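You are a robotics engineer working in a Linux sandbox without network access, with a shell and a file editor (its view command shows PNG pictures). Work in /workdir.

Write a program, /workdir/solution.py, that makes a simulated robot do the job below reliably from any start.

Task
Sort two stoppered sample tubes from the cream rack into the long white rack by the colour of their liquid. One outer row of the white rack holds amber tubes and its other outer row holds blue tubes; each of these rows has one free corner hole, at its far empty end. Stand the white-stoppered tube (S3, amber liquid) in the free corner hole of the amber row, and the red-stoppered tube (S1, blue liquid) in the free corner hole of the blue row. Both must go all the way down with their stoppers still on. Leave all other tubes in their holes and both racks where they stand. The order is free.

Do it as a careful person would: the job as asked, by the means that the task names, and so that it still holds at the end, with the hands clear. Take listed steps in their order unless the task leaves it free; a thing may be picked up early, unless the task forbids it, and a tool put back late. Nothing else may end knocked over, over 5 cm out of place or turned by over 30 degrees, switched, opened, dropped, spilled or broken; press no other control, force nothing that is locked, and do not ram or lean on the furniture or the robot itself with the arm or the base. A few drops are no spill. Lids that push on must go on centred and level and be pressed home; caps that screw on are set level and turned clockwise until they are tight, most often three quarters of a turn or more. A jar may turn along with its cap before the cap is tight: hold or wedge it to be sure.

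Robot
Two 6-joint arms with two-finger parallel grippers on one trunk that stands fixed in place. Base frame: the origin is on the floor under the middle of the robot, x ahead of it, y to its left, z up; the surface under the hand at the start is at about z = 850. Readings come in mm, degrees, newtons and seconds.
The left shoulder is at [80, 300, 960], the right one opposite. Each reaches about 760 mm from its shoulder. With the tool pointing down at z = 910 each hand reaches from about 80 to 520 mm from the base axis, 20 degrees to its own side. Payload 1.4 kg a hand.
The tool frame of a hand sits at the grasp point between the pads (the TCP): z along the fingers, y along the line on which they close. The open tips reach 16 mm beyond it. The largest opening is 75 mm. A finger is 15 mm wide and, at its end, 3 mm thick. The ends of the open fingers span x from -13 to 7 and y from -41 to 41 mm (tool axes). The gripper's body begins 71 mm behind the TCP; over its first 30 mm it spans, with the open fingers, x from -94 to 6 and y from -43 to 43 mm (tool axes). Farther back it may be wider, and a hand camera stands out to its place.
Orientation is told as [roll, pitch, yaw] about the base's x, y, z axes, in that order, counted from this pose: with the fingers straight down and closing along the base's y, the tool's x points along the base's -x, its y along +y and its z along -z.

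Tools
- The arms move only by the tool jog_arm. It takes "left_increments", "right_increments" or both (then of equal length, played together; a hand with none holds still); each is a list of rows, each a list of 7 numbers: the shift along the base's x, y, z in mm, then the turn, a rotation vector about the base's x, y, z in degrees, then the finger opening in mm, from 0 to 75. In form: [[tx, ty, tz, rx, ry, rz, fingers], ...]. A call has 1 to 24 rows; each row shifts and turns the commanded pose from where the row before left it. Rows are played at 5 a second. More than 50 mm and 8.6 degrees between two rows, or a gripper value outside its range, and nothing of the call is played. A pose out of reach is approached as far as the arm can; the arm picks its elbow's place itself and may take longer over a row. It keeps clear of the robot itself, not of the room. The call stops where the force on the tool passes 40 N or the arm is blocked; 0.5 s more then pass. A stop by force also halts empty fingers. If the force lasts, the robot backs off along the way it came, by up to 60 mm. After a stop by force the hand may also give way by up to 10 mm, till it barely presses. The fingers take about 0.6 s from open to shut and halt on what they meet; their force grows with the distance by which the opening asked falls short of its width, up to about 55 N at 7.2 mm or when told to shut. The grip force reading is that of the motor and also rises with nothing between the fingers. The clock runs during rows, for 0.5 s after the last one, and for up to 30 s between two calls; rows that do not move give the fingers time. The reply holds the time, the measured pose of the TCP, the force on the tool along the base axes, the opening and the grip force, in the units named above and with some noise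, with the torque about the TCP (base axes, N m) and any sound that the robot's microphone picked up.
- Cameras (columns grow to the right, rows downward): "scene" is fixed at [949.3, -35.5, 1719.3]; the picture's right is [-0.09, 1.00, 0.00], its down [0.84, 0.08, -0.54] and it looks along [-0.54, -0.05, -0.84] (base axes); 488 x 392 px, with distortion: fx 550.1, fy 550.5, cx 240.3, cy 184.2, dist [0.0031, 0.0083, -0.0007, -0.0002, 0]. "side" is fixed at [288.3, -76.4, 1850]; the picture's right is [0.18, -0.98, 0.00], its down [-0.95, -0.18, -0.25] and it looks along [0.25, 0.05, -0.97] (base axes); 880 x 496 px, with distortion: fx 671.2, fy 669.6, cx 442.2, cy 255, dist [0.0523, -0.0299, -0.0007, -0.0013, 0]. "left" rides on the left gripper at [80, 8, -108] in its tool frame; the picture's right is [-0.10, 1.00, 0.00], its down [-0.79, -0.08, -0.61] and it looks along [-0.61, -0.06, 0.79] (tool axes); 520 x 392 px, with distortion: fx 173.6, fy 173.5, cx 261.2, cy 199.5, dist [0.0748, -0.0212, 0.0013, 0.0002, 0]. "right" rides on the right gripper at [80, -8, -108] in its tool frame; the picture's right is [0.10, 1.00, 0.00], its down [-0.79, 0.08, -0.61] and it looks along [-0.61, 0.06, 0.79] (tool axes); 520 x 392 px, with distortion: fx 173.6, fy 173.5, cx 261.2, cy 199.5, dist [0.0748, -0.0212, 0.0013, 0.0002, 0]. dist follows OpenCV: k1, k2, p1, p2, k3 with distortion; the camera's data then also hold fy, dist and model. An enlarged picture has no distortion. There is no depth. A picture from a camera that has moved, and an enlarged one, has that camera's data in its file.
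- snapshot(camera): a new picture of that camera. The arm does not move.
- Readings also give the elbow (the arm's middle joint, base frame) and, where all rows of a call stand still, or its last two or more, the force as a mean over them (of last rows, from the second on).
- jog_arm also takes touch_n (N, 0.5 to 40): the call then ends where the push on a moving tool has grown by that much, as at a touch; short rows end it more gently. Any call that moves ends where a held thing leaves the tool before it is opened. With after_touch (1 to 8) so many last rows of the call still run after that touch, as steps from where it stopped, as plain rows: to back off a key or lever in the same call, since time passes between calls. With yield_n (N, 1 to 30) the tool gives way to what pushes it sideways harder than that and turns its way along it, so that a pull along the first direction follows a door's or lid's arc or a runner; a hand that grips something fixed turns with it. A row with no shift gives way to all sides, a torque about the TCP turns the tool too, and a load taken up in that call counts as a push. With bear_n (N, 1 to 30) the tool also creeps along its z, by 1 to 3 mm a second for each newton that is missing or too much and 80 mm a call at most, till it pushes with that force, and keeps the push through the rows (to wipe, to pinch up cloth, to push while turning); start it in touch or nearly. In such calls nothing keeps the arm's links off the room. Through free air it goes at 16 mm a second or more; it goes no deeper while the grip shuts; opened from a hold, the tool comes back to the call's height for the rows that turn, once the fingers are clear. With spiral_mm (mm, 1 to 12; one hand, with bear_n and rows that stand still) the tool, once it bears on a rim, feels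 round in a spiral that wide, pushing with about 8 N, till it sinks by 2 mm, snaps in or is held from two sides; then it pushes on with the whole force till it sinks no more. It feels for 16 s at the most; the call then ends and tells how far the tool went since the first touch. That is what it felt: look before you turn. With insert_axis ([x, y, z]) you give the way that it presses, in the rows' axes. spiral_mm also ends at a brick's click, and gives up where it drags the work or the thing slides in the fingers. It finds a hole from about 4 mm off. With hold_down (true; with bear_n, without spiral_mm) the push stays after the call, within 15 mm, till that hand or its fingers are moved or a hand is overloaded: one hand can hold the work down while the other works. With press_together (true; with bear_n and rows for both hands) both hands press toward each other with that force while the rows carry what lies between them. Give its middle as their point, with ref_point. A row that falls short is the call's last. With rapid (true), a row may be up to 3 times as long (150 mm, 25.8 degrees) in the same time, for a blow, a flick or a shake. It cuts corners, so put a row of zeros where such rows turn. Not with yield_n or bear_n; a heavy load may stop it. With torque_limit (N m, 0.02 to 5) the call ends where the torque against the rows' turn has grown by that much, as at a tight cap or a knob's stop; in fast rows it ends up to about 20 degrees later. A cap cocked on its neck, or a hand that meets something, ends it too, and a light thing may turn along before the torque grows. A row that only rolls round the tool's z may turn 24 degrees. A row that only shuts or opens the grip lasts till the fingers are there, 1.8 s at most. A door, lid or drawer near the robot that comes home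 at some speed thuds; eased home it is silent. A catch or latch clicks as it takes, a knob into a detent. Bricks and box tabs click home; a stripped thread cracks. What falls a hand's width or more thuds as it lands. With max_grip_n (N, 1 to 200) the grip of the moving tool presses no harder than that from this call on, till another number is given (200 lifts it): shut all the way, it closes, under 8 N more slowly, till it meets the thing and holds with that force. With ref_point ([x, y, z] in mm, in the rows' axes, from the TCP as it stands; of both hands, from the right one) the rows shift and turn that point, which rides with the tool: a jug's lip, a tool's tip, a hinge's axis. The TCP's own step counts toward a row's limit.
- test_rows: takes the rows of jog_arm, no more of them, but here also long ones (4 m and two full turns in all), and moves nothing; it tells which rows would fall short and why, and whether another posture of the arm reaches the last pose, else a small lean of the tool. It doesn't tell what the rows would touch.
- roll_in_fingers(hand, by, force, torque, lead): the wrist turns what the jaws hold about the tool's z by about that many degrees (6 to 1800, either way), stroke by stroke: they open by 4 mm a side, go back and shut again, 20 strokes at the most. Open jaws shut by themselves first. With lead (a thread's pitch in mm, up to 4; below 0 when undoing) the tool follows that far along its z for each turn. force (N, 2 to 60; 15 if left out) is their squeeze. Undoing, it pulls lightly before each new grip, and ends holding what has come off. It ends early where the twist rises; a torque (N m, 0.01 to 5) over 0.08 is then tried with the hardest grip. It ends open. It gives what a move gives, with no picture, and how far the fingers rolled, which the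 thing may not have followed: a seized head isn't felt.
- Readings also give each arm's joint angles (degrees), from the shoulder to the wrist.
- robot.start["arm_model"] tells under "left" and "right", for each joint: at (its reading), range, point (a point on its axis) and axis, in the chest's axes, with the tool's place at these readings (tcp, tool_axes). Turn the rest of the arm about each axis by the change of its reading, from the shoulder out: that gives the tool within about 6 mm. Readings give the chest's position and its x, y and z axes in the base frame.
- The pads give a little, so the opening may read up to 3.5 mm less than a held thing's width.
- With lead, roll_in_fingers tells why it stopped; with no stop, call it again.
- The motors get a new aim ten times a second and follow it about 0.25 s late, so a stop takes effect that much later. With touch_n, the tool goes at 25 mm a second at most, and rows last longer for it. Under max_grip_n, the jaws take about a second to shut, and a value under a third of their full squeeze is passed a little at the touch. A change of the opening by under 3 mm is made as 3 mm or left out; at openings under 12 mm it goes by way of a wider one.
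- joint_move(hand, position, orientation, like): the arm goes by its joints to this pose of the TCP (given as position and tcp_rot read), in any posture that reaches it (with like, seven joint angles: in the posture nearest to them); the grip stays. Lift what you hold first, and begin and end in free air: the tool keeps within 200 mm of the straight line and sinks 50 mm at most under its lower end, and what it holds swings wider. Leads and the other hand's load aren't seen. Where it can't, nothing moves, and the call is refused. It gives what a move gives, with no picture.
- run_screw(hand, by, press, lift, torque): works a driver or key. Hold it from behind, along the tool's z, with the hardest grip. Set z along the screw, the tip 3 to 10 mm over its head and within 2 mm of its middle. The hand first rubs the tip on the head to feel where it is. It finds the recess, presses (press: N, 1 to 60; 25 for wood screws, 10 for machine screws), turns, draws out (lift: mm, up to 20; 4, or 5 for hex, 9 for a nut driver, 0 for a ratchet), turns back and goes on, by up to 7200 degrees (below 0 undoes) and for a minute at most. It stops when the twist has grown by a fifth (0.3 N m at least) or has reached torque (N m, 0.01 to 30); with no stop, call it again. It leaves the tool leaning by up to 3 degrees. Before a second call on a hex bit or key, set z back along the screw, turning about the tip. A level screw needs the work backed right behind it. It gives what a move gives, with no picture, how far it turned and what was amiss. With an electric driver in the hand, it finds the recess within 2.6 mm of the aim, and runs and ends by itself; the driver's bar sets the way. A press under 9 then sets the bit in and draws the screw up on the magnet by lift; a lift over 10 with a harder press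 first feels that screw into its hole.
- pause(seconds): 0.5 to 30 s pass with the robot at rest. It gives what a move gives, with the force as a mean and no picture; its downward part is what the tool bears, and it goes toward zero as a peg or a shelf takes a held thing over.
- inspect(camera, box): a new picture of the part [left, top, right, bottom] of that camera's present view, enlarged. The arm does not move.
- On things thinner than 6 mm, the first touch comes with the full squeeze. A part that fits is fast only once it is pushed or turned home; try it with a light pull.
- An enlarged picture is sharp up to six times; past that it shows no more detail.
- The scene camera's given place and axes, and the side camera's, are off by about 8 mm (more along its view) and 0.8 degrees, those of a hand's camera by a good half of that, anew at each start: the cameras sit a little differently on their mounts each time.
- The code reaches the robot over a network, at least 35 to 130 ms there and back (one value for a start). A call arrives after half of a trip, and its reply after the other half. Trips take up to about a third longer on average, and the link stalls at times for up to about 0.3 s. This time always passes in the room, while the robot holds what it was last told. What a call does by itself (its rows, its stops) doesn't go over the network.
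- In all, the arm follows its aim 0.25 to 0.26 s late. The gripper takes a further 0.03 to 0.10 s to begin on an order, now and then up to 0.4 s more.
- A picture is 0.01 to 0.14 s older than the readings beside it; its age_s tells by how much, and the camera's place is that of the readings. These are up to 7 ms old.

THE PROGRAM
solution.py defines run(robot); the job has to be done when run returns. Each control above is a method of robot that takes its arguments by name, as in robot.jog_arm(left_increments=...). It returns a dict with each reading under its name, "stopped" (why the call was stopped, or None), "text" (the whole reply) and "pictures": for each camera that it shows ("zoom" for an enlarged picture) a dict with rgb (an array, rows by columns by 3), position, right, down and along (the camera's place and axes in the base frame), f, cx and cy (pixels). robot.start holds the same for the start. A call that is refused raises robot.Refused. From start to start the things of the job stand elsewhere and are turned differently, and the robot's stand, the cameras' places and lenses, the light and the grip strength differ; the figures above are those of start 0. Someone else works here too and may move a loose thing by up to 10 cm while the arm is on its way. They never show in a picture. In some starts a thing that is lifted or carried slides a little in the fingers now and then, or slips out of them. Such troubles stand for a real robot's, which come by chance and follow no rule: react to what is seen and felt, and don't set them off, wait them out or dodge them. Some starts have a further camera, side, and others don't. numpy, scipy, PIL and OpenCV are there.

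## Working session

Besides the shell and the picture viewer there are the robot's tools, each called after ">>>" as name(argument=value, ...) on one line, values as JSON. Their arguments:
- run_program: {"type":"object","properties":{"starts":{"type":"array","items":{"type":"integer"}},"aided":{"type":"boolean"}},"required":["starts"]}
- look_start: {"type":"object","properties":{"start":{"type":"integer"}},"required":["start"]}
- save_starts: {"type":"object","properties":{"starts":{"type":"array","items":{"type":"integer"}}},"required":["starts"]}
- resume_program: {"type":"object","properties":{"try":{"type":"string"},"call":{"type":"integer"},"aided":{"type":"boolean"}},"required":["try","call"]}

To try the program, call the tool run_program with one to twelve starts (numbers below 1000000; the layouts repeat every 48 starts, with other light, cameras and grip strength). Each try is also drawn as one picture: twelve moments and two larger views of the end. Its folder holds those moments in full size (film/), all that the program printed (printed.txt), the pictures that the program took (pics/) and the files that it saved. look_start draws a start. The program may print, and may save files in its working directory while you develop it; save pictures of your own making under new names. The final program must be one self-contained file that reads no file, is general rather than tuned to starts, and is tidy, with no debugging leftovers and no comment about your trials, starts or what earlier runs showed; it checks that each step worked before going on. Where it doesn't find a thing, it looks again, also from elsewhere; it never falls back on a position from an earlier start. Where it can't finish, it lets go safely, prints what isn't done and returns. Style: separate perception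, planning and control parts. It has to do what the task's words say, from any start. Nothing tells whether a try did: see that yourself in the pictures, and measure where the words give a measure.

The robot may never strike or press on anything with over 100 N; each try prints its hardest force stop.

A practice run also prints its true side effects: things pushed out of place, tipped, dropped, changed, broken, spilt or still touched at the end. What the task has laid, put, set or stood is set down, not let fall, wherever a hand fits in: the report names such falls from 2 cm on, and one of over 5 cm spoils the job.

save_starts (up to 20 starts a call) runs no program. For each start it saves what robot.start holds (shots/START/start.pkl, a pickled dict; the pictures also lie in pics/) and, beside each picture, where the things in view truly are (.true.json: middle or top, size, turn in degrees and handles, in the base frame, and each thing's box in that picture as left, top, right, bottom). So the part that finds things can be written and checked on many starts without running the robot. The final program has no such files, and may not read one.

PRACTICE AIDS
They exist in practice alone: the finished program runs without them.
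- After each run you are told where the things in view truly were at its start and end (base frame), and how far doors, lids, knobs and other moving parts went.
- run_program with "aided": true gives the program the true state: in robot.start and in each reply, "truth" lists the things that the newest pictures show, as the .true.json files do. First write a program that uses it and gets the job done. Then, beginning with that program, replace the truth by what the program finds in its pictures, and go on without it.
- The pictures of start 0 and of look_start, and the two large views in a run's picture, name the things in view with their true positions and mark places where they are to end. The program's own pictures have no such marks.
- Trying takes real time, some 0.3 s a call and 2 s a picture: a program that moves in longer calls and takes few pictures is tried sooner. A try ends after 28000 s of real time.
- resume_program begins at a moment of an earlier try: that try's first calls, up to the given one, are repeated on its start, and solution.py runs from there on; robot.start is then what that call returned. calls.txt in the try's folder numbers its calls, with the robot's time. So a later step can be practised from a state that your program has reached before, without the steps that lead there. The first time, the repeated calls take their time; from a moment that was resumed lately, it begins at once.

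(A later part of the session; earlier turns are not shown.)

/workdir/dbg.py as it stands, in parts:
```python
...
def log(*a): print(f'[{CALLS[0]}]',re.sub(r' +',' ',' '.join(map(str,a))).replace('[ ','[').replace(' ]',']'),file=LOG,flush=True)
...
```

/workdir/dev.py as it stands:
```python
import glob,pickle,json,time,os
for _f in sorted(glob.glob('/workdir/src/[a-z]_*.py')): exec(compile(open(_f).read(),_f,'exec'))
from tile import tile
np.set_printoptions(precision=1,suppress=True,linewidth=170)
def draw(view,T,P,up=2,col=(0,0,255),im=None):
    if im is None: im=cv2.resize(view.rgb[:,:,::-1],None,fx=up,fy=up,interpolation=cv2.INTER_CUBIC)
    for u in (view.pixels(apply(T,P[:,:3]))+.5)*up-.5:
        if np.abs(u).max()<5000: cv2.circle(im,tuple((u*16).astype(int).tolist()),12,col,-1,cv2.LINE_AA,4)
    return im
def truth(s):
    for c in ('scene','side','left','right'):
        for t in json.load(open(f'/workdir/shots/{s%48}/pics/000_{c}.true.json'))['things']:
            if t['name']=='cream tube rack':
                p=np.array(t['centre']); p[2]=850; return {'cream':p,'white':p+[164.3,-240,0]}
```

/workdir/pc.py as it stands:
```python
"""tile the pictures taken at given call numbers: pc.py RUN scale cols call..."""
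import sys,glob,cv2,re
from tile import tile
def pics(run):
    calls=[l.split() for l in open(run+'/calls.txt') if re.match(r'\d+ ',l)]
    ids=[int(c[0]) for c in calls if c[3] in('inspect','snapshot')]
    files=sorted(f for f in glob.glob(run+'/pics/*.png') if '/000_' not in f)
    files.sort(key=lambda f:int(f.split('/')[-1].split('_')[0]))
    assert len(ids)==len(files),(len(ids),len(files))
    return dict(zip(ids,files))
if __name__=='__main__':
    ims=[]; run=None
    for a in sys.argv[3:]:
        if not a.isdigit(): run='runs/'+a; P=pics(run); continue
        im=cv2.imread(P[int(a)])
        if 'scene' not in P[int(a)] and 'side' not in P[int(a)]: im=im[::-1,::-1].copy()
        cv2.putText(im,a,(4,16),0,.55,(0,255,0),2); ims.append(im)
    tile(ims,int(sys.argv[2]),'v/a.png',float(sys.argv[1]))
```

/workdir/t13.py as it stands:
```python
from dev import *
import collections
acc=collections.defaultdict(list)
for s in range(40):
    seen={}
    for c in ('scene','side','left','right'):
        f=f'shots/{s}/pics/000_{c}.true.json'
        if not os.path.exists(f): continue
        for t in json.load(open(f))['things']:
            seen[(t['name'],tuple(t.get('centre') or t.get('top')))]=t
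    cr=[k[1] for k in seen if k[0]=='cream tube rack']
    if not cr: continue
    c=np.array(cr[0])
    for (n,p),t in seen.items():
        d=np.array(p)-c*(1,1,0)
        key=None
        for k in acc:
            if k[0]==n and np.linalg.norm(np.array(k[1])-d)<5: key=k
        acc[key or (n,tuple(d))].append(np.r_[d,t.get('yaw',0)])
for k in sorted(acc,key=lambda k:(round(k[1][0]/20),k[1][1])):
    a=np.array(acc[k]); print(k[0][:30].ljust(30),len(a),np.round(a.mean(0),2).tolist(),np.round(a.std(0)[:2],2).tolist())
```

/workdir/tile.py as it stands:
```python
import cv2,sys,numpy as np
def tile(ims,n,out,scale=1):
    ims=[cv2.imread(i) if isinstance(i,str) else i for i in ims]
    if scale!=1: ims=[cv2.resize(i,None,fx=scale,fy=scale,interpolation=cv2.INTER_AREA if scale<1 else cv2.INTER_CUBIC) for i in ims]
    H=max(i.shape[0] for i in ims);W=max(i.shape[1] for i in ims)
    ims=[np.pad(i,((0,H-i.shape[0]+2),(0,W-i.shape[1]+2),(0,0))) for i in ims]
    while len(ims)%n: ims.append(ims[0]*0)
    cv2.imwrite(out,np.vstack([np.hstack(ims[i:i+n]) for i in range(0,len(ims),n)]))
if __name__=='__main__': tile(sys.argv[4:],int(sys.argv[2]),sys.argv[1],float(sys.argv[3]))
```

>>> run_program(starts=[12,0,4,26,29,30], aided=true)

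```text
start 12: the program ran to its end; ended at 198 s after 251 calls; force stops 0; side effects: spilled 34 ml or g; sample is still touched; sample/cap is still touched; something was spilt; picture: runs/023_start12/film.png
truly, at the start (base frame, mm): sample tube middle [487.0, 251.0, 905.0], turned -90.0 degrees; white rack back row hole 15 top [697.0, -109.0, 887.0], turned -90.0 degrees; sample tube middle [487.0, 303.0, 905.0], turned -90.0 degrees; white rack front row hole 1 top [631.0, 103.0, 887.0], turned -90.0 degrees; tube stopper middle [487.0, 303.0, 957.0], turned -90.0 degrees; tube stopper middle [487.0, 251.0, 957.0], turned -90.0 degrees; cream tube rack middle [500.0, 237.0, 881.0], turned -90.0 degrees; glass test tube middle [512.0, 276.0, 905.0], turned -90.0 degrees; glass test tube middle [512.0, 225.0, 905.0], turned -90.0 degrees; blank tube middle [487.0, 173.0, 905.0], turned -90.0 degrees; glass test tube middle [633.0, -109.0, 937.0], turned -90.0 degrees; glass test tube middle [633.0, -94.0, 937.0], turned -90.0 degrees; glass test tube middle [633.0, -79.0, 937.0], turned -90.0 degrees; glass test tube middle [633.0, -64.0, 937.0], turned -90.0 degrees; glass test tube middle [632.0, -48.0, 937.0], turned -90.0 degrees; glass test tube middle [632.0, -33.0, 937.0], turned -90.0 degrees
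truly, at the end (base frame, mm): sample tube middle [485.0, 251.0, 905.0], turned -89.0 degrees; white rack back row hole 15 top [697.0, -109.0, 887.0], turned -90.0 degrees; sample tube middle [388.0, 584.0, 1099.0], turned -52.0 degrees; white rack front row hole 1 top [631.0, 103.0, 887.0], turned -90.0 degrees; tube stopper middle [387.0, 582.0, 1151.0], turned -52.0 degrees; vortex mixer speed dial middle [628.0, 598.0, 883.0], turned to 0.0 degrees (shut 0.0, open 140.0); vortex mixer mode dial middle [628.0, 653.0, 883.0], turned to 50.0 degrees (shut 0.0, open 100.0); glass test tube middle [632.0, -109.0, 938.0], turned -71.0 degrees; glass test tube middle [632.0, -96.0, 937.0], turned -108.0 degrees; controller power switch middle [687.0, -594.0, 913.0], turned to -9.0 degrees (shut -9.0, open 9.0); tube stopper middle [485.0, 251.0, 957.0], turned -89.0 degrees; glass test tube middle [631.0, -82.0, 939.0], turned -108.0 degrees; vortex mixer cup middle [727.0, 625.0, 951.0], slid to -0.0 (shut 0.0, open 3.0); glass test tube middle [632.0, -65.0, 941.0], turned -108.0 degrees; glass test tube middle [509.0, 276.0, 905.0], turned -89.0 degrees; colorimeter power switch middle [629.0, 780.0, 881.0], turned to -9.0 degrees (shut -9.0, open 9.0)
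truly, parts that move: vortex mixer speed dial turns from 0 (shut) to 140 (open) degrees: 0 at the start, 0 to 0 on the way, 0 at the end; vortex mixer mode dial turns from 0 (shut) to 100 (open) degrees: 50 at the start, 50 to 50 on the way, 50 at the end; vortex mixer cup slides from 0 (shut) to 3 (open) mm: -0 at the start, -0 to -0 on the way, -0 at the end; controller power switch turns from -9 (shut) to 9 (open) degrees: -9 at the start, -9 to -9 on the way, -9 at the end; colorimeter power switch turns from -9 (shut) to 9 (open) degrees: -9 at the start, -9 to -9 on the way, -9 at the end
the two cameras don't agree on the tube
    if len(BAD)>1: raise SystemError('blow-up?')
                   ^^^^^^^^^^^^^^^^^^^^^^^^^^^^^
SystemError: blow-up?

start 0: the program ran to its end; ended at 203 s after 266 calls; force stops 0; side effects: sample is still touched; picture: runs/023_start0/film.png
truly, at the start (base frame, mm): sample tube middle [487.0, 111.0, 905.0], turned -90.0 degrees; white rack back row hole 15 top [697.0, -249.0, 887.0], turned -90.0 degrees; sample tube middle [487.0, 163.0, 905.0], turned -90.0 degrees; white rack front row hole 1 top [631.0, -37.0, 887.0], turned -90.0 degrees; tube stopper middle [487.0, 163.0, 957.0], turned -90.0 degrees; glass test tube middle [512.0, 136.0, 905.0], turned -90.0 degrees; tube stopper middle [487.0, 111.0, 957.0], turned -90.0 degrees; cream tube rack middle [500.0, 97.0, 881.0], turned -90.0 degrees; glass test tube middle [512.0, 85.0, 905.0], turned -90.0 degrees; glass test tube middle [633.0, -249.0, 937.0], turned -90.0 degrees; glass test tube middle [633.0, -234.0, 937.0], turned -90.0 degrees; glass test tube middle [633.0, -219.0, 937.0], turned -90.0 degrees; glass test tube middle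 [633.0, -204.0, 937.0], turned -90.0 degrees; glass test tube middle [632.0, -188.0, 937.0], turned -90.0 degrees; glass test tube middle [632.0, -173.0, 937.0], turned -90.0 degrees; glass test tube middle [632.0, -158.0, 937.0], turned -90.0 degrees
truly, at the end (base frame, mm): sample tube middle [486.0, 109.0, 905.0], turned -89.0 degrees; white rack back row hole 15 top [697.0, -249.0, 887.0], turned -90.0 degrees; sample tube middle [477.0, -377.0, 1107.0], turned -118.0 degrees; white rack front row hole 1 top [631.0, -37.0, 887.0], turned -90.0 degrees; tube stopper middle [481.0, -377.0, 1159.0], turned -118.0 degrees; tube stopper middle [488.0, 110.0, 957.0], turned -89.0 degrees; glass test tube middle [510.0, 135.0, 905.0], turned -89.0 degrees; glass test tube middle [511.0, 83.0, 905.0], turned -89.0 degrees; cream tube rack middle [499.0, 95.0, 881.0], turned -89.0 degrees; blank tube middle [488.0, 31.0, 905.0], turned -89.0 degrees; glass test tube middle [633.0, -249.0, 937.0], turned -90.0 degrees; glass test tube middle [633.0, -234.0, 937.0], turned -90.0 degrees; glass test tube middle [633.0, -219.0, 937.0], turned -90.0 degrees; glass test tube middle [633.0, -204.0, 937.0], turned -90.0 degrees; glass test tube middle [632.0, -188.0, 937.0], turned -90.0 degrees; glass test tube middle [632.0, -173.0, 937.0], turned -90.0 degrees
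truly, parts that move: vortex mixer speed dial turns from 0 (shut) to 140 (open) degrees: 0 at the start, 0 to 0 on the way, 0 at the end; vortex mixer mode dial turns from 0 (shut) to 100 (open) degrees: 50 at the start, 50 to 50 on the way, 50 at the end; vortex mixer cup slides from 0 (shut) to 3 (open) mm: -0 at the start, -0 to -0 on the way, -0 at the end; colorimeter power switch turns from -9 (shut) to 9 (open) degrees: -9 at the start, -9 to -9 on the way, -9 at the end; colorimeter filter dial turns from 0 (shut) to 110 (open) degrees: 0 at the start, 0 to 0 on the way, 0 at the end
the two cameras don't agree on the tube
ot.rack], (*slot.hole, height))
                 ~~~~~~^^^^^^^^^^^
KeyError: <<run_path>.Rack object at 0x7fefa56e43e0>

start 4: the program ran to its end; ended at 188 s after 241 calls; force stops 0; side effects: sample is still touched; picture: runs/023_start4/film.png
truly, at the start (base frame, mm): sample tube middle [437.0, 77.0, 905.0], turned -90.0 degrees; white rack back row hole 15 top [647.0, -283.0, 887.0], turned -90.0 degrees; sample tube middle [437.0, 129.0, 905.0], turned -90.0 degrees; white rack front row hole 1 top [581.0, -71.0, 887.0], turned -90.0 degrees; tube stopper middle [437.0, 129.0, 957.0], turned -90.0 degrees; glass test tube middle [583.0, -283.0, 937.0], turned -90.0 degrees; glass test tube middle [583.0, -268.0, 937.0], turned -90.0 degrees; glass test tube middle [583.0, -253.0, 937.0], turned -90.0 degrees; glass test tube middle [583.0, -238.0, 937.0], turned -90.0 degrees; glass test tube middle [582.0, -222.0, 937.0], turned -90.0 degrees; glass test tube middle [462.0, 102.0, 905.0], turned -90.0 degrees; glass test tube middle [582.0, -207.0, 937.0], turned -90.0 degrees; glass test tube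 middle [582.0, -192.0, 937.0], turned -90.0 degrees; tube stopper middle [437.0, 77.0, 957.0], turned -90.0 degrees; cream tube rack middle [450.0, 63.0, 881.0], turned -90.0 degrees; white test tube rack middle [614.0, -168.0, 908.0], turned -90.0 degrees
truly, at the end (base frame, mm): sample tube middle [482.0, -374.0, 1090.0], turned -138.0 degrees; white rack back row hole 15 top [647.0, -283.0, 887.0], turned -90.0 degrees; sample tube middle [433.0, 126.0, 905.0], turned -89.0 degrees; white rack front row hole 1 top [581.0, -71.0, 887.0], turned -90.0 degrees; tube stopper middle [483.0, -375.0, 1142.0], turned -138.0 degrees; tube stopper middle [431.0, 126.0, 957.0], turned -89.0 degrees; glass test tube middle [459.0, 101.0, 905.0], turned -89.0 degrees; glass test tube middle [459.0, 50.0, 905.0], turned -89.0 degrees; cream tube rack middle [447.0, 62.0, 881.0], turned -89.0 degrees; blank tube middle [435.0, -2.0, 905.0], turned -89.0 degrees; glass test tube middle [583.0, -283.0, 937.0], turned -90.0 degrees; glass test tube middle [583.0, -268.0, 937.0], turned -90.0 degrees; glass test tube middle [583.0, -253.0, 937.0], turned -90.0 degrees; glass test tube middle [583.0, -238.0, 937.0], turned -90.0 degrees; glass test tube middle [582.0, -222.0, 937.0], turned -90.0 degrees; glass test tube middle [582.0, -207.0, 937.0], turned -90.0 degrees
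truly, parts that move: vortex mixer speed dial turns from 0 (shut) to 140 (open) degrees: 0 at the start, 0 to 0 on the way, 0 at the end; controller power switch turns from -9 (shut) to 9 (open) degrees: -9 at the start, -9 to -9 on the way, -9 at the end
the two cameras don't agree on the tube
ot.rack], (*slot.hole, height))
                 ~~~~~~^^^^^^^^^^^
KeyError: <<run_path>.Rack object at 0x7f95d98703e0>

start 26: the program ran to its end; ended at 202 s after 252 calls; force stops 0; side effects: sample is still touched; picture: runs/023_start26/film.png
truly, at the start (base frame, mm): sample tube middle [437.0, 437.0, 905.0], turned -90.0 degrees; white rack back row hole 15 top [647.0, 77.0, 887.0], turned -90.0 degrees; sample tube middle [437.0, 489.0, 905.0], turned -90.0 degrees; white rack front row hole 1 top [581.0, 289.0, 887.0], turned -90.0 degrees; tube stopper middle [437.0, 489.0, 957.0], turned -90.0 degrees; glass test tube middle [462.0, 462.0, 905.0], turned -90.0 degrees; tube stopper middle [437.0, 437.0, 957.0], turned -90.0 degrees; cream tube rack middle [450.0, 423.0, 881.0], turned -90.0 degrees; glass test tube middle [462.0, 411.0, 905.0], turned -90.0 degrees; controller power switch middle [637.0, -544.0, 913.0], turned to -9.0 degrees (shut -9.0, open 9.0); blank tube middle [437.0, 359.0, 905.0], turned -90.0 degrees; vortex mixer speed dial middle [578.0, 648.0, 883.0], turned to 0.0 degrees (shut 0.0, open 140.0); controller test button middle [635.0, -609.0, 909.0], slid to -0.0 (shut 0.0, open 2.0); vortex mixer mode dial middle [578.0, 703.0, 883.0], turned to 50.0 degrees (shut 0.0, open 100.0); glass test tube middle [583.0, 77.0, 937.0], turned -90.0 degrees; controller reset button middle [633.0, -654.0, 909.0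], slid to -0.0 (shut 0.0, open 2.0)
truly, at the end (base frame, mm): sample tube middle [355.0, 396.0, 1024.0], turned -87.0 degrees; white rack back row hole 15 top [647.0, 77.0, 887.0], turned -90.0 degrees; sample tube middle [435.0, 490.0, 905.0], turned -89.0 degrees; white rack front row hole 1 top [581.0, 289.0, 887.0], turned -90.0 degrees; tube stopper middle [383.0, 406.0, 1067.0], turned -87.0 degrees; tube stopper middle [436.0, 490.0, 957.0], turned -89.0 degrees; blank tube middle [434.0, 359.0, 905.0], turned -89.0 degrees; glass test tube middle [460.0, 412.0, 905.0], turned -90.0 degrees; glass test tube middle [460.0, 463.0, 905.0], turned -90.0 degrees; cream tube rack middle [448.0, 424.0, 881.0], turned -89.0 degrees; controller power switch middle [637.0, -544.0, 913.0], turned to -9.0 degrees (shut -9.0, open 9.0); glass test tube middle [647.0, 290.0, 937.0], turned -90.0 degrees; glass test tube middle [647.0, 275.0, 937.0], turned -90.0 degrees; glass test tube middle [647.0, 260.0, 937.0], turned -90.0 degrees; glass test tube middle [582.0, 168.0, 937.0], turned -90.0 degrees; glass test tube middle [647.0, 244.0, 937.0], turned -90.0 degrees
truly, parts that move: controller power switch turns from -9 (shut) to 9 (open) degrees: -9 at the start, -9 to -9 on the way, -9 at the end; vortex mixer speed dial turns from 0 (shut) to 140 (open) degrees: 0 at the start, 0 to 0 on the way, 0 at the end; controller test button slides from 0 (shut) to 2 (open) mm: -0 at the start, -0 to -0 on the way, -0 at the end; vortex mixer mode dial turns from 0 (shut) to 100 (open) degrees: 50 at the start, 50 to 50 on the way, 50 at the end; controller reset button slides from 0 (shut) to 2 (open) mm: -0 at the start, -0 to -0 on the way, -0 at the end; vortex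 mixer cup slides from 0 (shut) to 3 (open) mm: -0 at the start, -0 to -0 on the way, -0 at the end; colorimeter power switch turns from -9 (shut) to 9 (open) degrees: -9 at the start, -9 to -9 on the way, -9 at the end; colorimeter filter dial turns from 0 (shut) to 110 (open) degrees: 0 at the start, 0 to 0 on the way, 0 at the end
the two cameras don't agree on the tube
k.top]} lean {np.degrees(T[:2,2])}'
              ~~~~~~~~^^^^^^^^
KeyError: <<run_path>.Rack object at 0x7f3f7ce8c3e0>

start 29: the program ran to its end; ended at 182 s after 240 calls; force stops 0; side effects: sample is still touched; picture: runs/023_start29/film.png
truly, at the start (base frame, mm): sample tube middle [530.0, 204.0, 905.0], turned -90.0 degrees; white rack back row hole 15 top [739.0, -156.0, 887.0], turned -90.0 degrees; sample tube middle [530.0, 256.0, 905.0], turned -90.0 degrees; white rack front row hole 1 top [673.0, 56.0, 887.0], turned -90.0 degrees; tube stopper middle [530.0, 256.0, 957.0], turned -90.0 degrees; glass test tube middle [555.0, 229.0, 905.0], turned -90.0 degrees; tube stopper middle [530.0, 204.0, 957.0], turned -90.0 degrees; cream tube rack middle [543.0, 190.0, 881.0], turned -90.0 degrees; glass test tube middle [555.0, 178.0, 905.0], turned -90.0 degrees; blank tube middle [530.0, 126.0, 905.0], turned -90.0 degrees; glass test tube middle [675.0, -156.0, 937.0], turned -90.0 degrees; glass test tube middle [675.0, -141.0, 937.0], turned -90.0 degrees; glass test tube middle [675.0, -126.0, 937.0], turned -90.0 degrees; glass test tube middle [675.0, -111.0, 937.0], turned -90.0 degrees; glass test tube middle [674.0, -95.0, 937.0], turned -90.0 degrees; vortex mixer speed dial middle [578.0, 598.0, 883.0], turned to 0.0 degrees (shut 0.0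, open 140.0)
truly, at the end (base frame, mm): sample tube middle [527.0, 201.0, 905.0], turned -89.0 degrees; white rack back row hole 15 top [739.0, -156.0, 887.0], turned -90.0 degrees; sample tube middle [467.0, 209.0, 1009.0], turned -88.0 degrees; white rack front row hole 1 top [673.0, 56.0, 887.0], turned -90.0 degrees; tube stopper middle [489.0, 205.0, 1055.0], turned -88.0 degrees; tube stopper middle [526.0, 201.0, 957.0], turned -89.0 degrees; glass test tube middle [552.0, 229.0, 905.0], turned -89.0 degrees; glass test tube middle [553.0, 176.0, 905.0], turned -89.0 degrees; blank tube middle [530.0, 123.0, 905.0], turned -89.0 degrees; cream tube rack middle [541.0, 189.0, 881.0], turned -89.0 degrees; controller power switch middle [637.0, -594.0, 913.0], turned to -9.0 degrees (shut -9.0, open 9.0); glass test tube middle [739.0, 57.0, 937.0], turned -90.0 degrees; glass test tube middle [675.0, -156.0, 937.0], turned -90.0 degrees; glass test tube middle [739.0, 42.0, 937.0], turned -90.0 degrees; glass test tube middle [739.0, 27.0, 937.0], turned -90.0 degrees; glass test tube middle [675.0, -141.0, 937.0], turned -90.0 degrees
truly, parts that move: vortex mixer speed dial turns from 0 (shut) to 140 (open) degrees: 0 at the start, 0 to 0 on the way, 0 at the end; vortex mixer cup slides from 0 (shut) to 3 (open) mm: -0 at the start, -0 to -0 on the way, -0 at the end; controller power switch turns from -9 (shut) to 9 (open) degrees: -9 at the start, -9 to -9 on the way, -9 at the end; colorimeter filter dial turns from 0 (shut) to 110 (open) degrees: 0 at the start, 0 to 0 on the way, 0 at the end; vortex mixer mode dial turns from 0 (shut) to 100 (open) degrees: 50 at the start, 50 to 50 on the way, 50 at the end
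the two cameras don't agree on the tube
k.top]} lean {np.degrees(T[:2,2])}'
              ~~~~~~~~^^^^^^^^
KeyError: <<run_path>.Rack object at 0x7fe58df043e0>

start 30: the program ran to its end; ended at 208 s after 265 calls; force stops 0; side effects: sample is still touched; picture: runs/023_start30/film.png
truly, at the start (base frame, mm): sample tube middle [437.0, 339.0, 905.0], turned -90.0 degrees; white rack back row hole 15 top [647.0, -21.0, 887.0], turned -90.0 degrees; sample tube middle [437.0, 391.0, 905.0], turned -90.0 degrees; white rack front row hole 1 top [581.0, 191.0, 887.0], turned -90.0 degrees; tube stopper middle [437.0, 391.0, 957.0], turned -90.0 degrees; glass test tube middle [583.0, -21.0, 937.0], turned -90.0 degrees; glass test tube middle [462.0, 364.0, 905.0], turned -90.0 degrees; glass test tube middle [583.0, -6.0, 937.0], turned -90.0 degrees; tube stopper middle [437.0, 339.0, 957.0], turned -90.0 degrees; vortex mixer speed dial middle [578.0, 598.0, 883.0], turned to 0.0 degrees (shut 0.0, open 140.0); vortex mixer mode dial middle [578.0, 653.0, 883.0], turned to 50.0 degrees (shut 0.0, open 100.0); cream tube rack middle [450.0, 325.0, 881.0], turned -90.0 degrees; glass test tube middle [583.0, 9.0, 937.0], turned -90.0 degrees; glass test tube middle [583.0, 24.0, 937.0], turned -90.0 degrees; glass test tube middle [462.0, 313.0, 905.0], turned -90.0 degrees; controller power switch middle [637.0, -594.0, 913.0], turned to -9.0 degrees (shut -9.0, open 9.0)
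truly, at the end (base frame, mm): sample tube middle [378.0, 330.0, 1025.0], turned -95.0 degrees; white rack back row hole 15 top [647.0, -21.0, 887.0], turned -90.0 degrees; sample tube middle [433.0, 391.0, 905.0], turned -89.0 degrees; white rack front row hole 1 top [581.0, 191.0, 887.0], turned -90.0 degrees; tube stopper middle [406.0, 334.0, 1068.0], turned -95.0 degrees; tube stopper middle [433.0, 391.0, 957.0], turned -89.0 degrees; glass test tube middle [458.0, 313.0, 905.0], turned -89.0 degrees; glass test tube middle [457.0, 364.0, 905.0], turned -89.0 degrees; blank tube middle [435.0, 260.0, 905.0], turned -89.0 degrees; cream tube rack middle [446.0, 325.0, 881.0], turned -89.0 degrees; glass test tube middle [647.0, 192.0, 937.0], turned -90.0 degrees; glass test tube middle [647.0, 177.0, 937.0], turned -90.0 degrees; glass test tube middle [647.0, 162.0, 937.0], turned -90.0 degrees; glass test tube middle [647.0, 146.0, 937.0], turned -90.0 degrees; glass test tube middle [582.0, 70.0, 937.0], turned -90.0 degrees; glass test tube middle [647.0, 131.0, 937.0], turned -90.0 degrees
truly, parts that move: vortex mixer speed dial turns from 0 (shut) to 140 (open) degrees: 0 at the start, 0 to 0 on the way, 0 at the end; vortex mixer mode dial turns from 0 (shut) to 100 (open) degrees: 50 at the start, 50 to 50 on the way, 50 at the end; controller power switch turns from -9 (shut) to 9 (open) degrees: -9 at the start, -9 to -9 on the way, -9 at the end; vortex mixer cup slides from 0 (shut) to 3 (open) mm: -0 at the start, -0 to -0 on the way, -0 at the end; colorimeter power switch turns from -9 (shut) to 9 (open) degrees: -9 at the start, -9 to -9 on the way, -9 at the end; colorimeter filter dial turns from 0 (shut) to 110 (open) degrees: 0 at the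 start, 0 to 0 on the way, 0 at the end; colorimeter read button slides from 0 (shut) to 2 (open) mm: -0 at the start, -0 to -0 on the way, -0 at the end
neither hand reaches both holes
the two cameras don't agree on the tube
k.top]} lean {np.degrees(T[:2,2])}'
              ~~~~~~~~^^^^^^^^
KeyError: <<run_path>.Rack object at 0x7f2288bf2450>
```

```bash
cd /workdir; cat > lm.py <<'EOF'
import sys,re
for run in sys.argv[1:]:
    print('==',run)
    for l in open(f'runs/{run}/log.txt'):
        if 'TROUBLE' in l: print(l[:100].strip()); 
        if "agree" in l: break
        if '  tube' in l or ' tube ' in l[:14]: sc=l.split()[2]
        if '] M ' in l: print(re.sub(r'\. ',' ',l.strip().replace('] M ','] ')).replace('.]',']'),sc)
        elif 'drift' in l or 'models' in l or 'SLOW' in l or '] grip' in l or 'plan' in l: print(l.strip()[:100])
EOF
python3 lm.py 023_start12 023_start4
```

```text
== 023_start12
[10] models [0.87]
[12] models [0.83, 0.76, 0.66, 0.71]
[14] models [0.74, 0.55, 0.28, 0.44]
[15] models [0.9, 0.67, 0.36, 0.55]
[19] plan left (5, 70, 0, 8)
[19] plan right (34, 80, -24, 0)
[23] plan left (5, 70, 0, 8)
[25] l cream [0.9] grip pt [-3.8 -1.5 153.1] pitch 70.3 lead [-0.3 -0.4 -4.7] w 44.1 spare 254
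[27] l cream [0.85] grip pt [-0. -1. 126.] pitch 69.9 lead [-0.3 1.3 -5.9] w 44.1 spare 268
[29] l cream [0.84] grip pt [1.2 -0.8 104.] pitch 69.6 lead [-1.3 1. -5.6] w 30.0 spare 280
[31] l cream [0.76] grip pt [-0.7 0.4 87.7] pitch 69.4 lead [-0.9 0.3 -4.4] w 30.0 spare 290
[33] l cream [0.8] grip pt [0.3 0.5 77.7] pitch 70.1 lead [-0.9 0.5 -3.8] w 30.0 spare 296
[35] l cream [0.81] grip pt [1.3 0.4 74.2] pitch 70.2 lead [-2.1 0.2 -4.2] w 30.0 spare 298
[36] grip 14.0 11.8
[37] l [0.8] grip pt [0.8 0.1 73.7] pitch 70.4 lead [-1.6 -0. -3.7] w 11.8 spare 298
[57] r white [0.62, 0.89] grip pt [-184. -245.3 281.6] pitch 52.6 lead [0.6 2.7 -3.5] w 75.0 spare 2
[66] r [0.88] grip pt [-192.8 -0.8 255.2] pitch 52.6 lead [0.6 2.7 -3.5] w 75.0 spare 23
[66] drift [0.04, -0.46, -0.24] [0.04, -0.46, -0.24]
[68] down z 31.5 tip [-6.5 -2.8] plate [-6.5 -2.8] grip [-5.3 -2.7] tcp [-4.3 -2.9 105.3] lead [1.2 -0.4 -8.8] w 11.8 0.59
[72] down z 23.8 tip [-2.9 -0.9] plate [-2.9 -0.9] grip [-1.9 -1] tcp [-1 -1.1 97.6] lead [1.5 -0.5 -7.2] w 11.8 0.57
[76] down z 17.8 tip [-1.6 -0.2] plate [-1.6 -0.2] grip [-0.5 -0.2] tcp [0.1 -0.3 91.6] lead [1.4 -0.7 -7] w 11.8 0.6
[80] down z 10.2 tip [0.1 0.1] plate [0.1 0.1] grip [0.3 -0.1] tcp [0.8 -0 84.1] lead [0.9 -0.9 -5.5] w 11.8 0.62
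[84] down z 9.3 tip [0.7 0.2] plate [0.7 0.2] grip [0.6 -0] tcp [1.1 0 83.2] lead [0.8 -0.7 -6.9] w 11.8 0.62
[88] down z 5.7 tip [-0.2 0.6] plate [-0.2 0.6] grip [0 0.3] tcp [0.3 0.4 79.4] lead [1.2 -0.9 -5] w 11.8 0.59
[89] r [0.87] grip pt [-192.7 -0.1 255.4] pitch 52.6 lead [0.6 2.7 -3.5] w 75.0 spare 23
[89] drift [0.19, -0.77, -0.33] [0.26, -0.68, -0.33]
[90] grip 3.0 12.0
[93] down z 5.4 tip [-1.1 0.8] plate [-1.1 0.8] grip [-0.6 0.6] tcp [0.3 0.5 79.2] lead [1.1 -0.9 -4.8] w 12.0 0.62
[97] down z 4.3 tip [0.7 0.2] plate [0.7 0.2] grip [0.6 0.3] tcp [1.3 0.2 78.2] lead [0.3 -1 -6.3] w 12.0 0.61
[101] down z 3.3 tip [0.9 0.2] plate [0.9 0.2] grip [0.6 0.2] tcp [1.3 0.1 77.2] lead [0.1 -1.2 -7.7] w 12.0 0.61
[105] down z -1.7 tip [0.4 0.5] plate [0.4 0.5] grip [0.3 0.6] tcp [0.9 0.5 72.2] lead [0.1 -1.3 -5.3] w 12.0 0.59
[109] down z -2.4 tip [0.9 0.4] plate [0.9 0.4] grip [0.5 0.5] tcp [1 0.4 71.4] lead [0.1 -1.2 -6.3] w 12.0 0.57
[113] down z -4.8 tip [0.5 0.7] plate [0.5 0.7] grip [0.3 0.8] tcp [0.6 0.8 68.8] lead [0.2 -1.4 -6.8] w 12.0 0.52
[117] down z -5.6 tip [0.7 0.7] plate [0.7 0.7] grip [0.6 0.8] tcp [0.6 0.8 68] lead [0 -1.8 -8.4] w 12.0 0.52
[121] down z -7.4 tip [0.8 0.6] plate [0.8 0.6] grip [0.5 0.7] tcp [0.6 0.8 66.2] lead [-0.3 -1.9 -9.3] w 12.0 0.54
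[125] down z -10.6 tip [0.8 0.5] plate [0.8 0.5] grip [0.4 0.7] tcp [0.4 0.8 63] lead [-0.2 -2 -8.6] w 12.0 0.48
[129] down z -13.1 tip [0.9 0.6] plate [0.9 0.6] grip [0.6 0.8] tcp [0.2 0.9 60.3] lead [-0.2 -2 -8] w 12.0 0.48
[130] r [0.86] grip pt [-192.4 0.7 255.4] pitch 52.6 lead [0.6 2.7 -3.5] w 75.0 spare 23
[130] drift [0.28, -0.84, -0.01] [0.22, -0.8, -0.01]
[134] (1, 0) z -16.4 tip [-0.1 0.8] plate [-0.1 0.7] grip [0.5 0.6] tcp [1 0.6 57.3] lead [0.1 -2.6 -5.5] w 12.0 0.53
[138] (1, 0) z -17.5 tip [0.8 0.3] plate [0.9 0.3] grip [1.6 0.2] tcp [2.1 0.1 56.3] lead [0.4 -2.7 -4.3] w 12.0 0.52
[142] (1, 0) z -17.7 tip [0.8 0.4] plate [0.9 0.4] grip [1.8 0.1] tcp [2.1 0.1 56] lead [1.7 -2.8 -4.2] w 12.0 0.52
[146] (1, 0) z -20.7 tip [-0.4 0.9] plate [-0.2 0.8] grip [0.9 0.5] tcp [1.2 0.5 53] lead [-1.2 -1.8 -1.5] w 12.0 0.51
[150] (-1, 0) z -20.6 tip [-0.4 0.9] plate [-0.3 0.9] grip [0.8 0.5] tcp [1 0.5 53.1] lead [-2.7 -2 -1.4] w 12.0 0.48
[154] (-1, 0) z -22.1 tip [-0.4 1] plate [-0.2 0.9] grip [0.6 0.6] tcp [0.8 0.7 51.6] lead [-3.4 -1.5 -0.3] w 12.0 0.5
[158] (-1, 0) z -23.9 tip [-0.2 0.9] plate [-0.2 0.9] grip [0.3 0.8] tcp [0.6 0.8 49.8] lead [-4.2 -1.7 1.3] w 12.0 0.51
[162] (-1, 0) z -23.9 tip [-0.1 0.8] plate [-0 0.8] grip [0.3 0.7] tcp [0.6 0.7 49.8] lead [-0 -2.1 1.4] w 12.0 0.52
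[166] (0, 1) z -23.7 tip [-0.1 0.8] plate [-0 0.8] grip [0.3 0.6] tcp [0.5 0.8 50] lead [-0.4 -1.4 1.5] w 12.0 0.5
[170] (0, 1) z -23.6 tip [0 0.8] plate [0.1 0.8] grip [0.4 0.7] tcp [0.5 0.8 50.2] lead [-1 -1 1.4] w 12.0 0.53
[174] (0, 1) z -23.6 tip [0.1 0.8] plate [0.2 0.8] grip [0.5 0.7] tcp [0.7 0.8 50.2] lead [-1.1 0.2 1.3] w 12.0 0.53
[178] (0, 1) z -23.6 tip [0.2 0.7] plate [0.3 0.7] grip [0.5 0.6] tcp [0.4 0.8 50.2] lead [-0.2 -2.3 1] w 12.0 0.53
[182] (0, -1) z -21.7 tip [0.7 0.5] plate [0.8 0.5] grip [1 0.3] tcp [0.7 0.5 51.9] lead [-0.4 -2.8 -0.6] w 12.0 0.5
[186] (0, -1) z -21.6 tip [0.4 -0.6] plate [0.4 -0.6] grip [0.6 -0.8] tcp [0.4 -0.6 52.1] lead [-0.1 -3.1 -0.4] w 12.0 0.5
[190] (0, -1) z -20.9 tip [0.5 -0.8] plate [0.5 -0.9] grip [0.6 -1.2] tcp [0.2 -0.9 52.7] lead [-0 -4.1 -0.9] w 12.0 0.48
[194] (0, -1) z -20.8 tip [0.7 -0.8] plate [0.7 -0.9] grip [0.7 -1.2] tcp [0.2 -0.9 52.8] lead [-0.8 -2.1 -1.2] w 12.0 0.49
[198] centre z -20.8 tip [0.8 -0.8] plate [0.8 -0.8] grip [0.7 -1.2] tcp [0.2 -0.9 52.7] lead [-1.2 -1.3 -1.8] w 12.0 0.5
[202] centre z -21.9 tip [0.4 -0.7] plate [0.4 -0.7] grip [0.6 -1.1] tcp [0.2 -0.8 51.8] lead [-1.5 -0.9 -1.8] w 12.0 0.53
[206] centre z -25.6 tip [0.6 -0.6] plate [0.5 -0.6] grip [0.3 -0.7] tcp [0 -0.6 47.9] lead [-1.2 -0.7 1.3] w 12.0 0.51
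[208] down z -25.6 tip [0.7 -0.7] plate [0.6 -0.7] grip [0.3 -0.7] tcp [0 -0.6 47.9] lead [-1.2 -0.7 1.3] w 12.0 0.52
[212] down z -26.2 tip [0.9 -0.6] plate [0.8 -0.6] grip [0.6 -0.3] tcp [0.3 -0.2 47.4] lead [-1.6 -0.7 -0.4] w 12.0 0.53
[216] down z -26.4 tip [0.9 -0.6] plate [0.8 -0.5] grip [0.6 -0.2] tcp [0.1 -0.1 47.2] lead [-1.8 -0.2 -2.8] w 12.0 0.48
[220] down z -27.9 tip [0.9 -0.5] plate [0.8 -0.4] grip [0.5 -0] tcp [0.1 0 45.6] lead [-1.8 -0.1 -3.4] w 12.0 0.53
[224] down z -28.4 tip [1.2 -0.4] plate [1 -0.3] grip [0.6 0.1] tcp [0.3 0.1 45.1] lead [-2.2 -0.4 -5.4] w 12.0 0.51
[228] down z -29.0 tip [1.3 -0.4] plate [1.1 -0.2] grip [0.6 0.1] tcp [0.2 0.2 44.6] lead [-2.4 -0.3 -7.3] w 12.0 0.49
[232] down z -30.2 tip [1.2 0.6] plate [1 0.6] grip [0.5 0.7] tcp [0.2 0.7 43.5] lead [-2 1.3 -8.2] w 12.0 0.48
[236] down z -30.4 tip [1.2 0.6] plate [1.1 0.6] grip [0.6 0.7] tcp [0 0.8 43.4] lead [-2.9 -0.2 -10.7] w 12.0 0.49
[240] down z -31.2 tip [1.7 0.6] plate [1.4 0.7] grip [0.6 0.7] tcp [0.1 0.9 42.7] lead [-3 -0.3 -12.3] w 12.0 0.53
[244] down z -31.9 tip [2.3 0.8] plate [1.8 0.8] grip [0.5 0.8] tcp [0.1 0.8 42.4] lead [-3.3 -0.6 -14.4] w 12.0 0.43
[248] TROUBLE the two cameras don't agree on the tube None
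== 023_start4
[10] models [0.89]
[12] models [0.61, 0.66, 0.65, 0.65]
[14] models [0.62, 0.84, 0.49, 0.32]
[15] models [1.01, 0.77, 0.44, 0.63]
[19] plan left None
[19] plan right (6, 68, -8, 0)
[23] plan right (6, 68, -8, 0)
[25] r cream [0.92] grip pt [-0.7 -2.6 150.4] pitch 68.8 lead [-0.7 1.3 -7.4] w 44.1 spare 168
[27] r cream [0.87] grip pt [0.4 -0.5 118.7] pitch 67.5 lead [-2.2 1.9 -4.8] w 44.1 spare 178
[29] r cream [0.86] grip pt [-0.4 -0.6 103.1] pitch 67.6 lead [-1. 1.6 -5.7] w 30.0 spare 186
[31] r cream [0.76] grip pt [1.4 -0.6 85.6] pitch 67.8 lead [-2. 0.8 -5.1] w 30.0 spare 193
[33] r cream [0.85] grip pt [-0.3 -0.5 75.] pitch 67.7 lead [-2.1 0.9 -4.2] w 30.0 spare 198
[35] r cream [0.85] grip pt [0. 0.1 72.4] pitch 67.8 lead [-2. 1.1 -5.3] w 30.0 spare 199
[37] r cream [0.85] grip pt [0.3 0.4 71.] pitch 67.8 lead [-2. 0.3 -5.3] w 30.0 spare 199
[38] grip 14.0 11.8
[39] r [0.86] grip pt [0.2 0.7 70.] pitch 68.0 lead [-1.7 -0.1 -4.6] w 11.8 spare 199
[60] l white [0.76, 1.06] grip pt [87.5 -98.3 272.5] pitch 51.4 lead [-0.4 -1.1 -1.2] w 74.9 spare 2
[69] l [1.06] grip pt [-310.2 15.6 236.1] pitch 51.4 lead [-0.4 -1.1 -1.2] w 74.9 spare 27
[69] drift [0.11, 0.16, 0.05] [0.16, 0.15, 0.05]
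[71] down z 28.4 tip [-1.9 -0.1] plate [-1.9 -0.1] grip [-1.6 0.5] tcp [-2 0.5 98.3] lead [2.2 1.2 -6] w 11.8 0.58
[75] down z 21.6 tip [-0.4 -0.1] plate [-0.4 -0.1] grip [0.3 0.6] tcp [-0.2 0.6 91.4] lead [2.1 1 -5.3] w 11.8 0.54
[79] down z 15.1 tip [0.6 -0] plate [0.6 -0] grip [1.1 0.7] tcp [0.6 0.7 84.9] lead [1.2 0.6 -5.1] w 11.8 0.54
[83] down z 8.4 tip [0.4 0.4] plate [0.4 0.4] grip [0.4 0.9] tcp [-0 1 78.3] lead [1.3 0.6 -3.5] w 11.8 0.56
[87] down z 8.0 tip [0.5 2.6] plate [0.5 2.6] grip [0.4 2.7] tcp [-0 2.8 77.9] lead [1 -0.4 -4.3] w 11.8 0.56
[91] down z 6.7 tip [0 2.8] plate [0 2.8] grip [0.1 2.8] tcp [-0.3 2.9 76.6] lead [1 -1.5 -4.3] w 11.8 0.56
[92] l [1.06] grip pt [-310.1 15.2 236.] pitch 51.4 lead [-0.4 -1.1 -1.2] w 74.9 spare 27
[92] drift [0.17, 0.35, 0.07] [0.18, 0.36, 0.07]
[93] grip 3.0 11.8
[96] down z 6.5 tip [-0.2 2.4] plate [-0.2 2.4] grip [-0.2 2.5] tcp [-0.3 2.7 76.4] lead [1 -1.3 -4.1] w 11.8 0.55
[100] down z 5.0 tip [-0.3 1.9] plate [-0.3 1.9] grip [0 2] tcp [-0.2 2.1 74.9] lead [0.9 -2 -5.1] w 11.8 0.53
[104] down z -1.2 tip [-1.4 -0.3] plate [-1.4 -0.3] grip [-1 -0.4] tcp [-1.2 -0.2 68.7] lead [1.9 -0.8 -1.5] w 11.8 0.48
[108] down z -1.1 tip [-0.4 -0.3] plate [-0.4 -0.3] grip [-0.2 -0.5] tcp [-0.4 -0.3 68.8] lead [1.8 -0.6 -3.9] w 11.8 0.51
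[112] down z -2.7 tip [0.4 -0.5] plate [0.4 -0.5] grip [0.4 -0.6] tcp [0.1 -0.4 67.2] lead [1.5 -0.8 -4.9] w 11.8 0.48
[116] down z -4.8 tip [0.4 -0.5] plate [0.4 -0.5] grip [0.4 -0.5] tcp [-0 -0.4 65.1] lead [1.5 -0.1 -5.4] w 11.8 0.48
[120] down z -7.5 tip [0.7 -0.5] plate [0.7 -0.5] grip [0.4 -0.5] tcp [-0 -0.4 62.3] lead [1.2 -0.4 -5.1] w 11.8 0.51
[124] down z -11.3 tip [-0.7 -0.3] plate [-0.7 -0.3] grip [-0.6 -0.4] tcp [-0.8 -0.3 58.6] lead [1.6 -0.4 -4] w 11.8 0.51
[128] down z -12.1 tip [-0.6 -0.4] plate [-0.6 -0.4] grip [-0.6 -0.5] tcp [-0.9 -0.4 57.8] lead [2.3 -0.2 -5.3] w 11.8 0.49
[132] down z -13.6 tip [-0.4 -0.3] plate [-0.4 -0.3] grip [-0.4 -0.4] tcp [-0.6 -0.3 56.3] lead [2.3 -0.3 -5.2] w 11.8 0.47
[133] l [1.06] grip pt [-309.9 14.8 235.9] pitch 51.4 lead [-0.4 -1.1 -1.2] w 74.9 spare 27
[133] drift [0.13, 0.3, 0.26] [0.14, 0.36, 0.26]
[137] (1, 0) z -17.1 tip [-1.1 -0] plate [-1.1 -0] grip [-0.5 -0.2] tcp [-0.2 0 53] lead [3.6 -0.5 -2.1] w 11.8 0.45
[141] (1, 0) z -20.8 tip [-1.2 -0.1] plate [-1.1 -0.2] grip [-0.2 -0.3] tcp [0.2 -0.1 49.2] lead [4.6 0.1 1.6] w 11.8 0.43
[145] (1, 0) z -20.5 tip [0.4 0.1] plate [0.6 0.1] grip [1.7 -0.1] tcp [2.1 0.1 49.6] lead [4.2 -0.5 1.2] w 12.2 0.42
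[149] (1, 0) z -23.5 tip [-1.1 0.1] plate [-0.8 0] grip [0.5 -0.2] tcp [1.1 0.1 46.6] lead [0.9 -0.8 3.7] w 12.2 0.41
[153] (-1, 0) z -24.8 tip [-1.4 -0.3] plate [-1.1 -0.3] grip [0.2 -0.5] tcp [0.2 -0.3 45.1] lead [-0.1 -0.3 5.4] w 12.2 0.4
[157] (-1, 0) z -25.8 tip [-1.2 -0.3] plate [-1 -0.3] grip [-0.2 -0.4] tcp [-0.2 -0.2 44.2] lead [-1 -0.5 5.9] w 12.2 0.39
[161] (-1, 0) z -25.7 tip [-1.1 -0.2] plate [-1 -0.3] grip [-0.8 -0.5] tcp [-0.9 -0.3 44.2] lead [-1.7 -0.4 5.9] w 12.2 0.39
[165] (-1, 0) z -23.6 tip [0.2 -0.3] plate [0.1 -0.3] grip [-0 -0.5] tcp [-0.3 -0.3 46.2] lead [2.1 -0.7 4.5] w 12.2 0.41
[169] (0, 1) z -23.2 tip [0.6 -0.5] plate [0.5 -0.5] grip [0.2 -0.6] tcp [-0.2 -0.5 46.6] lead [2 0.1 4] w 12.2 0.4
[173] (0, 1) z -23.0 tip [0.8 -0.3] plate [0.7 -0.3] grip [0.3 -0.2] tcp [-0.2 -0.1 46.8] lead [2 1.1 3.9] w 12.2 0.42
[177] (0, 1) z -22.8 tip [0.9 0.4] plate [0.8 0.4] grip [0.4 0.5] tcp [-0.4 0.6 46.9] lead [1.9 1.4 3.8] w 12.2 0.42
[181] (0, 1) z -22.7 tip [1 0.4] plate [1 0.4] grip [0.6 0.5] tcp [-0.2 0.6 47.1] lead [1.7 -0.3 3.5] w 12.2 0.43
[185] (0, -1) z -22.4 tip [1.3 -0] plate [1.2 0] grip [0.6 0.2] tcp [-0.3 0.2 47.3] lead [1.7 -1.3 3.3] w 12.2 0.39
[189] (0, -1) z -22.6 tip [1 -0.8] plate [1 -0.8] grip [0.6 -0.8] tcp [0.1 -0.7 47.2] lead [1.6 -1.4 3.3] w 12.2 0.43
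[193] (0, -1) z -22.5 tip [1.2 -0.8] plate [1.1 -0.8] grip [0.7 -0.9] tcp [0.3 -0.8 47.3] lead [1.5 -2.6 3.1] w 12.2 0.44
[197] (0, -1) z -22.7 tip [0.6 -0.7] plate [0.5 -0.7] grip [0.3 -0.8] tcp [-0.2 -0.7 47] lead [2.1 -0.3 3.6] w 12.2 0.42
[201] centre z -22.7 tip [0.7 -0.6] plate [0.6 -0.7] grip [0.3 -0.8] tcp [-0.2 -0.7 47.1] lead [1.9 -0.3 2.8] w 12.2 0.42
[205] centre z -22.6 tip [0.8 -0.6] plate [0.7 -0.7] grip [0.5 -0.8] tcp [-0.2 -0.7 47.1] lead [1.6 0.2 2.2] w 12.2 0.42
[209] centre z -22.7 tip [0.8 -0.7] plate [0.7 -0.7] grip [0.4 -0.8] tcp [-0.1 -0.7 47.1] lead [1.2 0.4 1.5] w 12.2 0.41
[211] down z -22.7 tip [0.8 -0.7] plate [0.8 -0.7] grip [0.5 -0.8] tcp [-0.1 -0.7 47.1] lead [1.2 0.4 1.5] w 12.2 0.41
[215] down z -22.7 tip [0.9 -0.7] plate [0.8 -0.7] grip [0.5 -0.7] tcp [-0.3 -0.7 47.1] lead [1 0.8 -0.9] w 12.2 0.41
[219] down z -23.1 tip [0.7 -0.7] plate [0.7 -0.6] grip [0.4 -0.4] tcp [-0.4 -0.4 46.7] lead [0.7 1.1 -2.9] w 12.2 0.41
[223] down z -23.0 tip [1.2 -1.1] plate [1.1 -1] grip [0.6 -0.5] tcp [-1 -0.7 46.5] lead [0.6 0.7 -4.9] w 12.2 0.4
[227] TROUBLE the two cameras don't agree on the tube None
```

```bash
cd /workdir; python3 t13.py | grep -i -E "test tube|hole"; python3 pc.py 1.0 3 023_start12 224 236 244 248 243 247
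```

```text
glass test tube                39 [12.0, -12.0, 905.0, -90.0] [0.0, 0.0]
glass test tube                40 [12.0, 39.0, 905.0, -90.0] [0.0, 0.0]
glass test tube                40 [132.9, -346.12, 937.0, -90.0] [0.3, 0.33]
glass test tube                39 [132.9, -331.13, 937.0, -90.0] [0.3, 0.33]
glass test tube                35 [132.89, -316.14, 937.0, -90.0] [0.32, 0.35]
glass test tube                34 [132.88, -301.15, 937.0, -90.0] [0.32, 0.35]
glass test tube                30 [131.87, -285.17, 937.0, -90.0] [0.34, 0.37]
glass test tube                26 [131.88, -270.19, 937.0, -90.0] [0.32, 0.39]
glass test tube                3 [132.0, -255.33, 937.0, -90.0] [0.0, 0.47]
white rack front row hole 1    40 [130.9, -134.12, 887.0, -90.0] [0.3, 0.33]
white test tube rack           1 [164.0, -231.0, 908.0, -90.0] [0.0, 0.0]
white rack back row hole 15    39 [196.9, -346.13, 887.0, -90.0] [0.3, 0.33]
```

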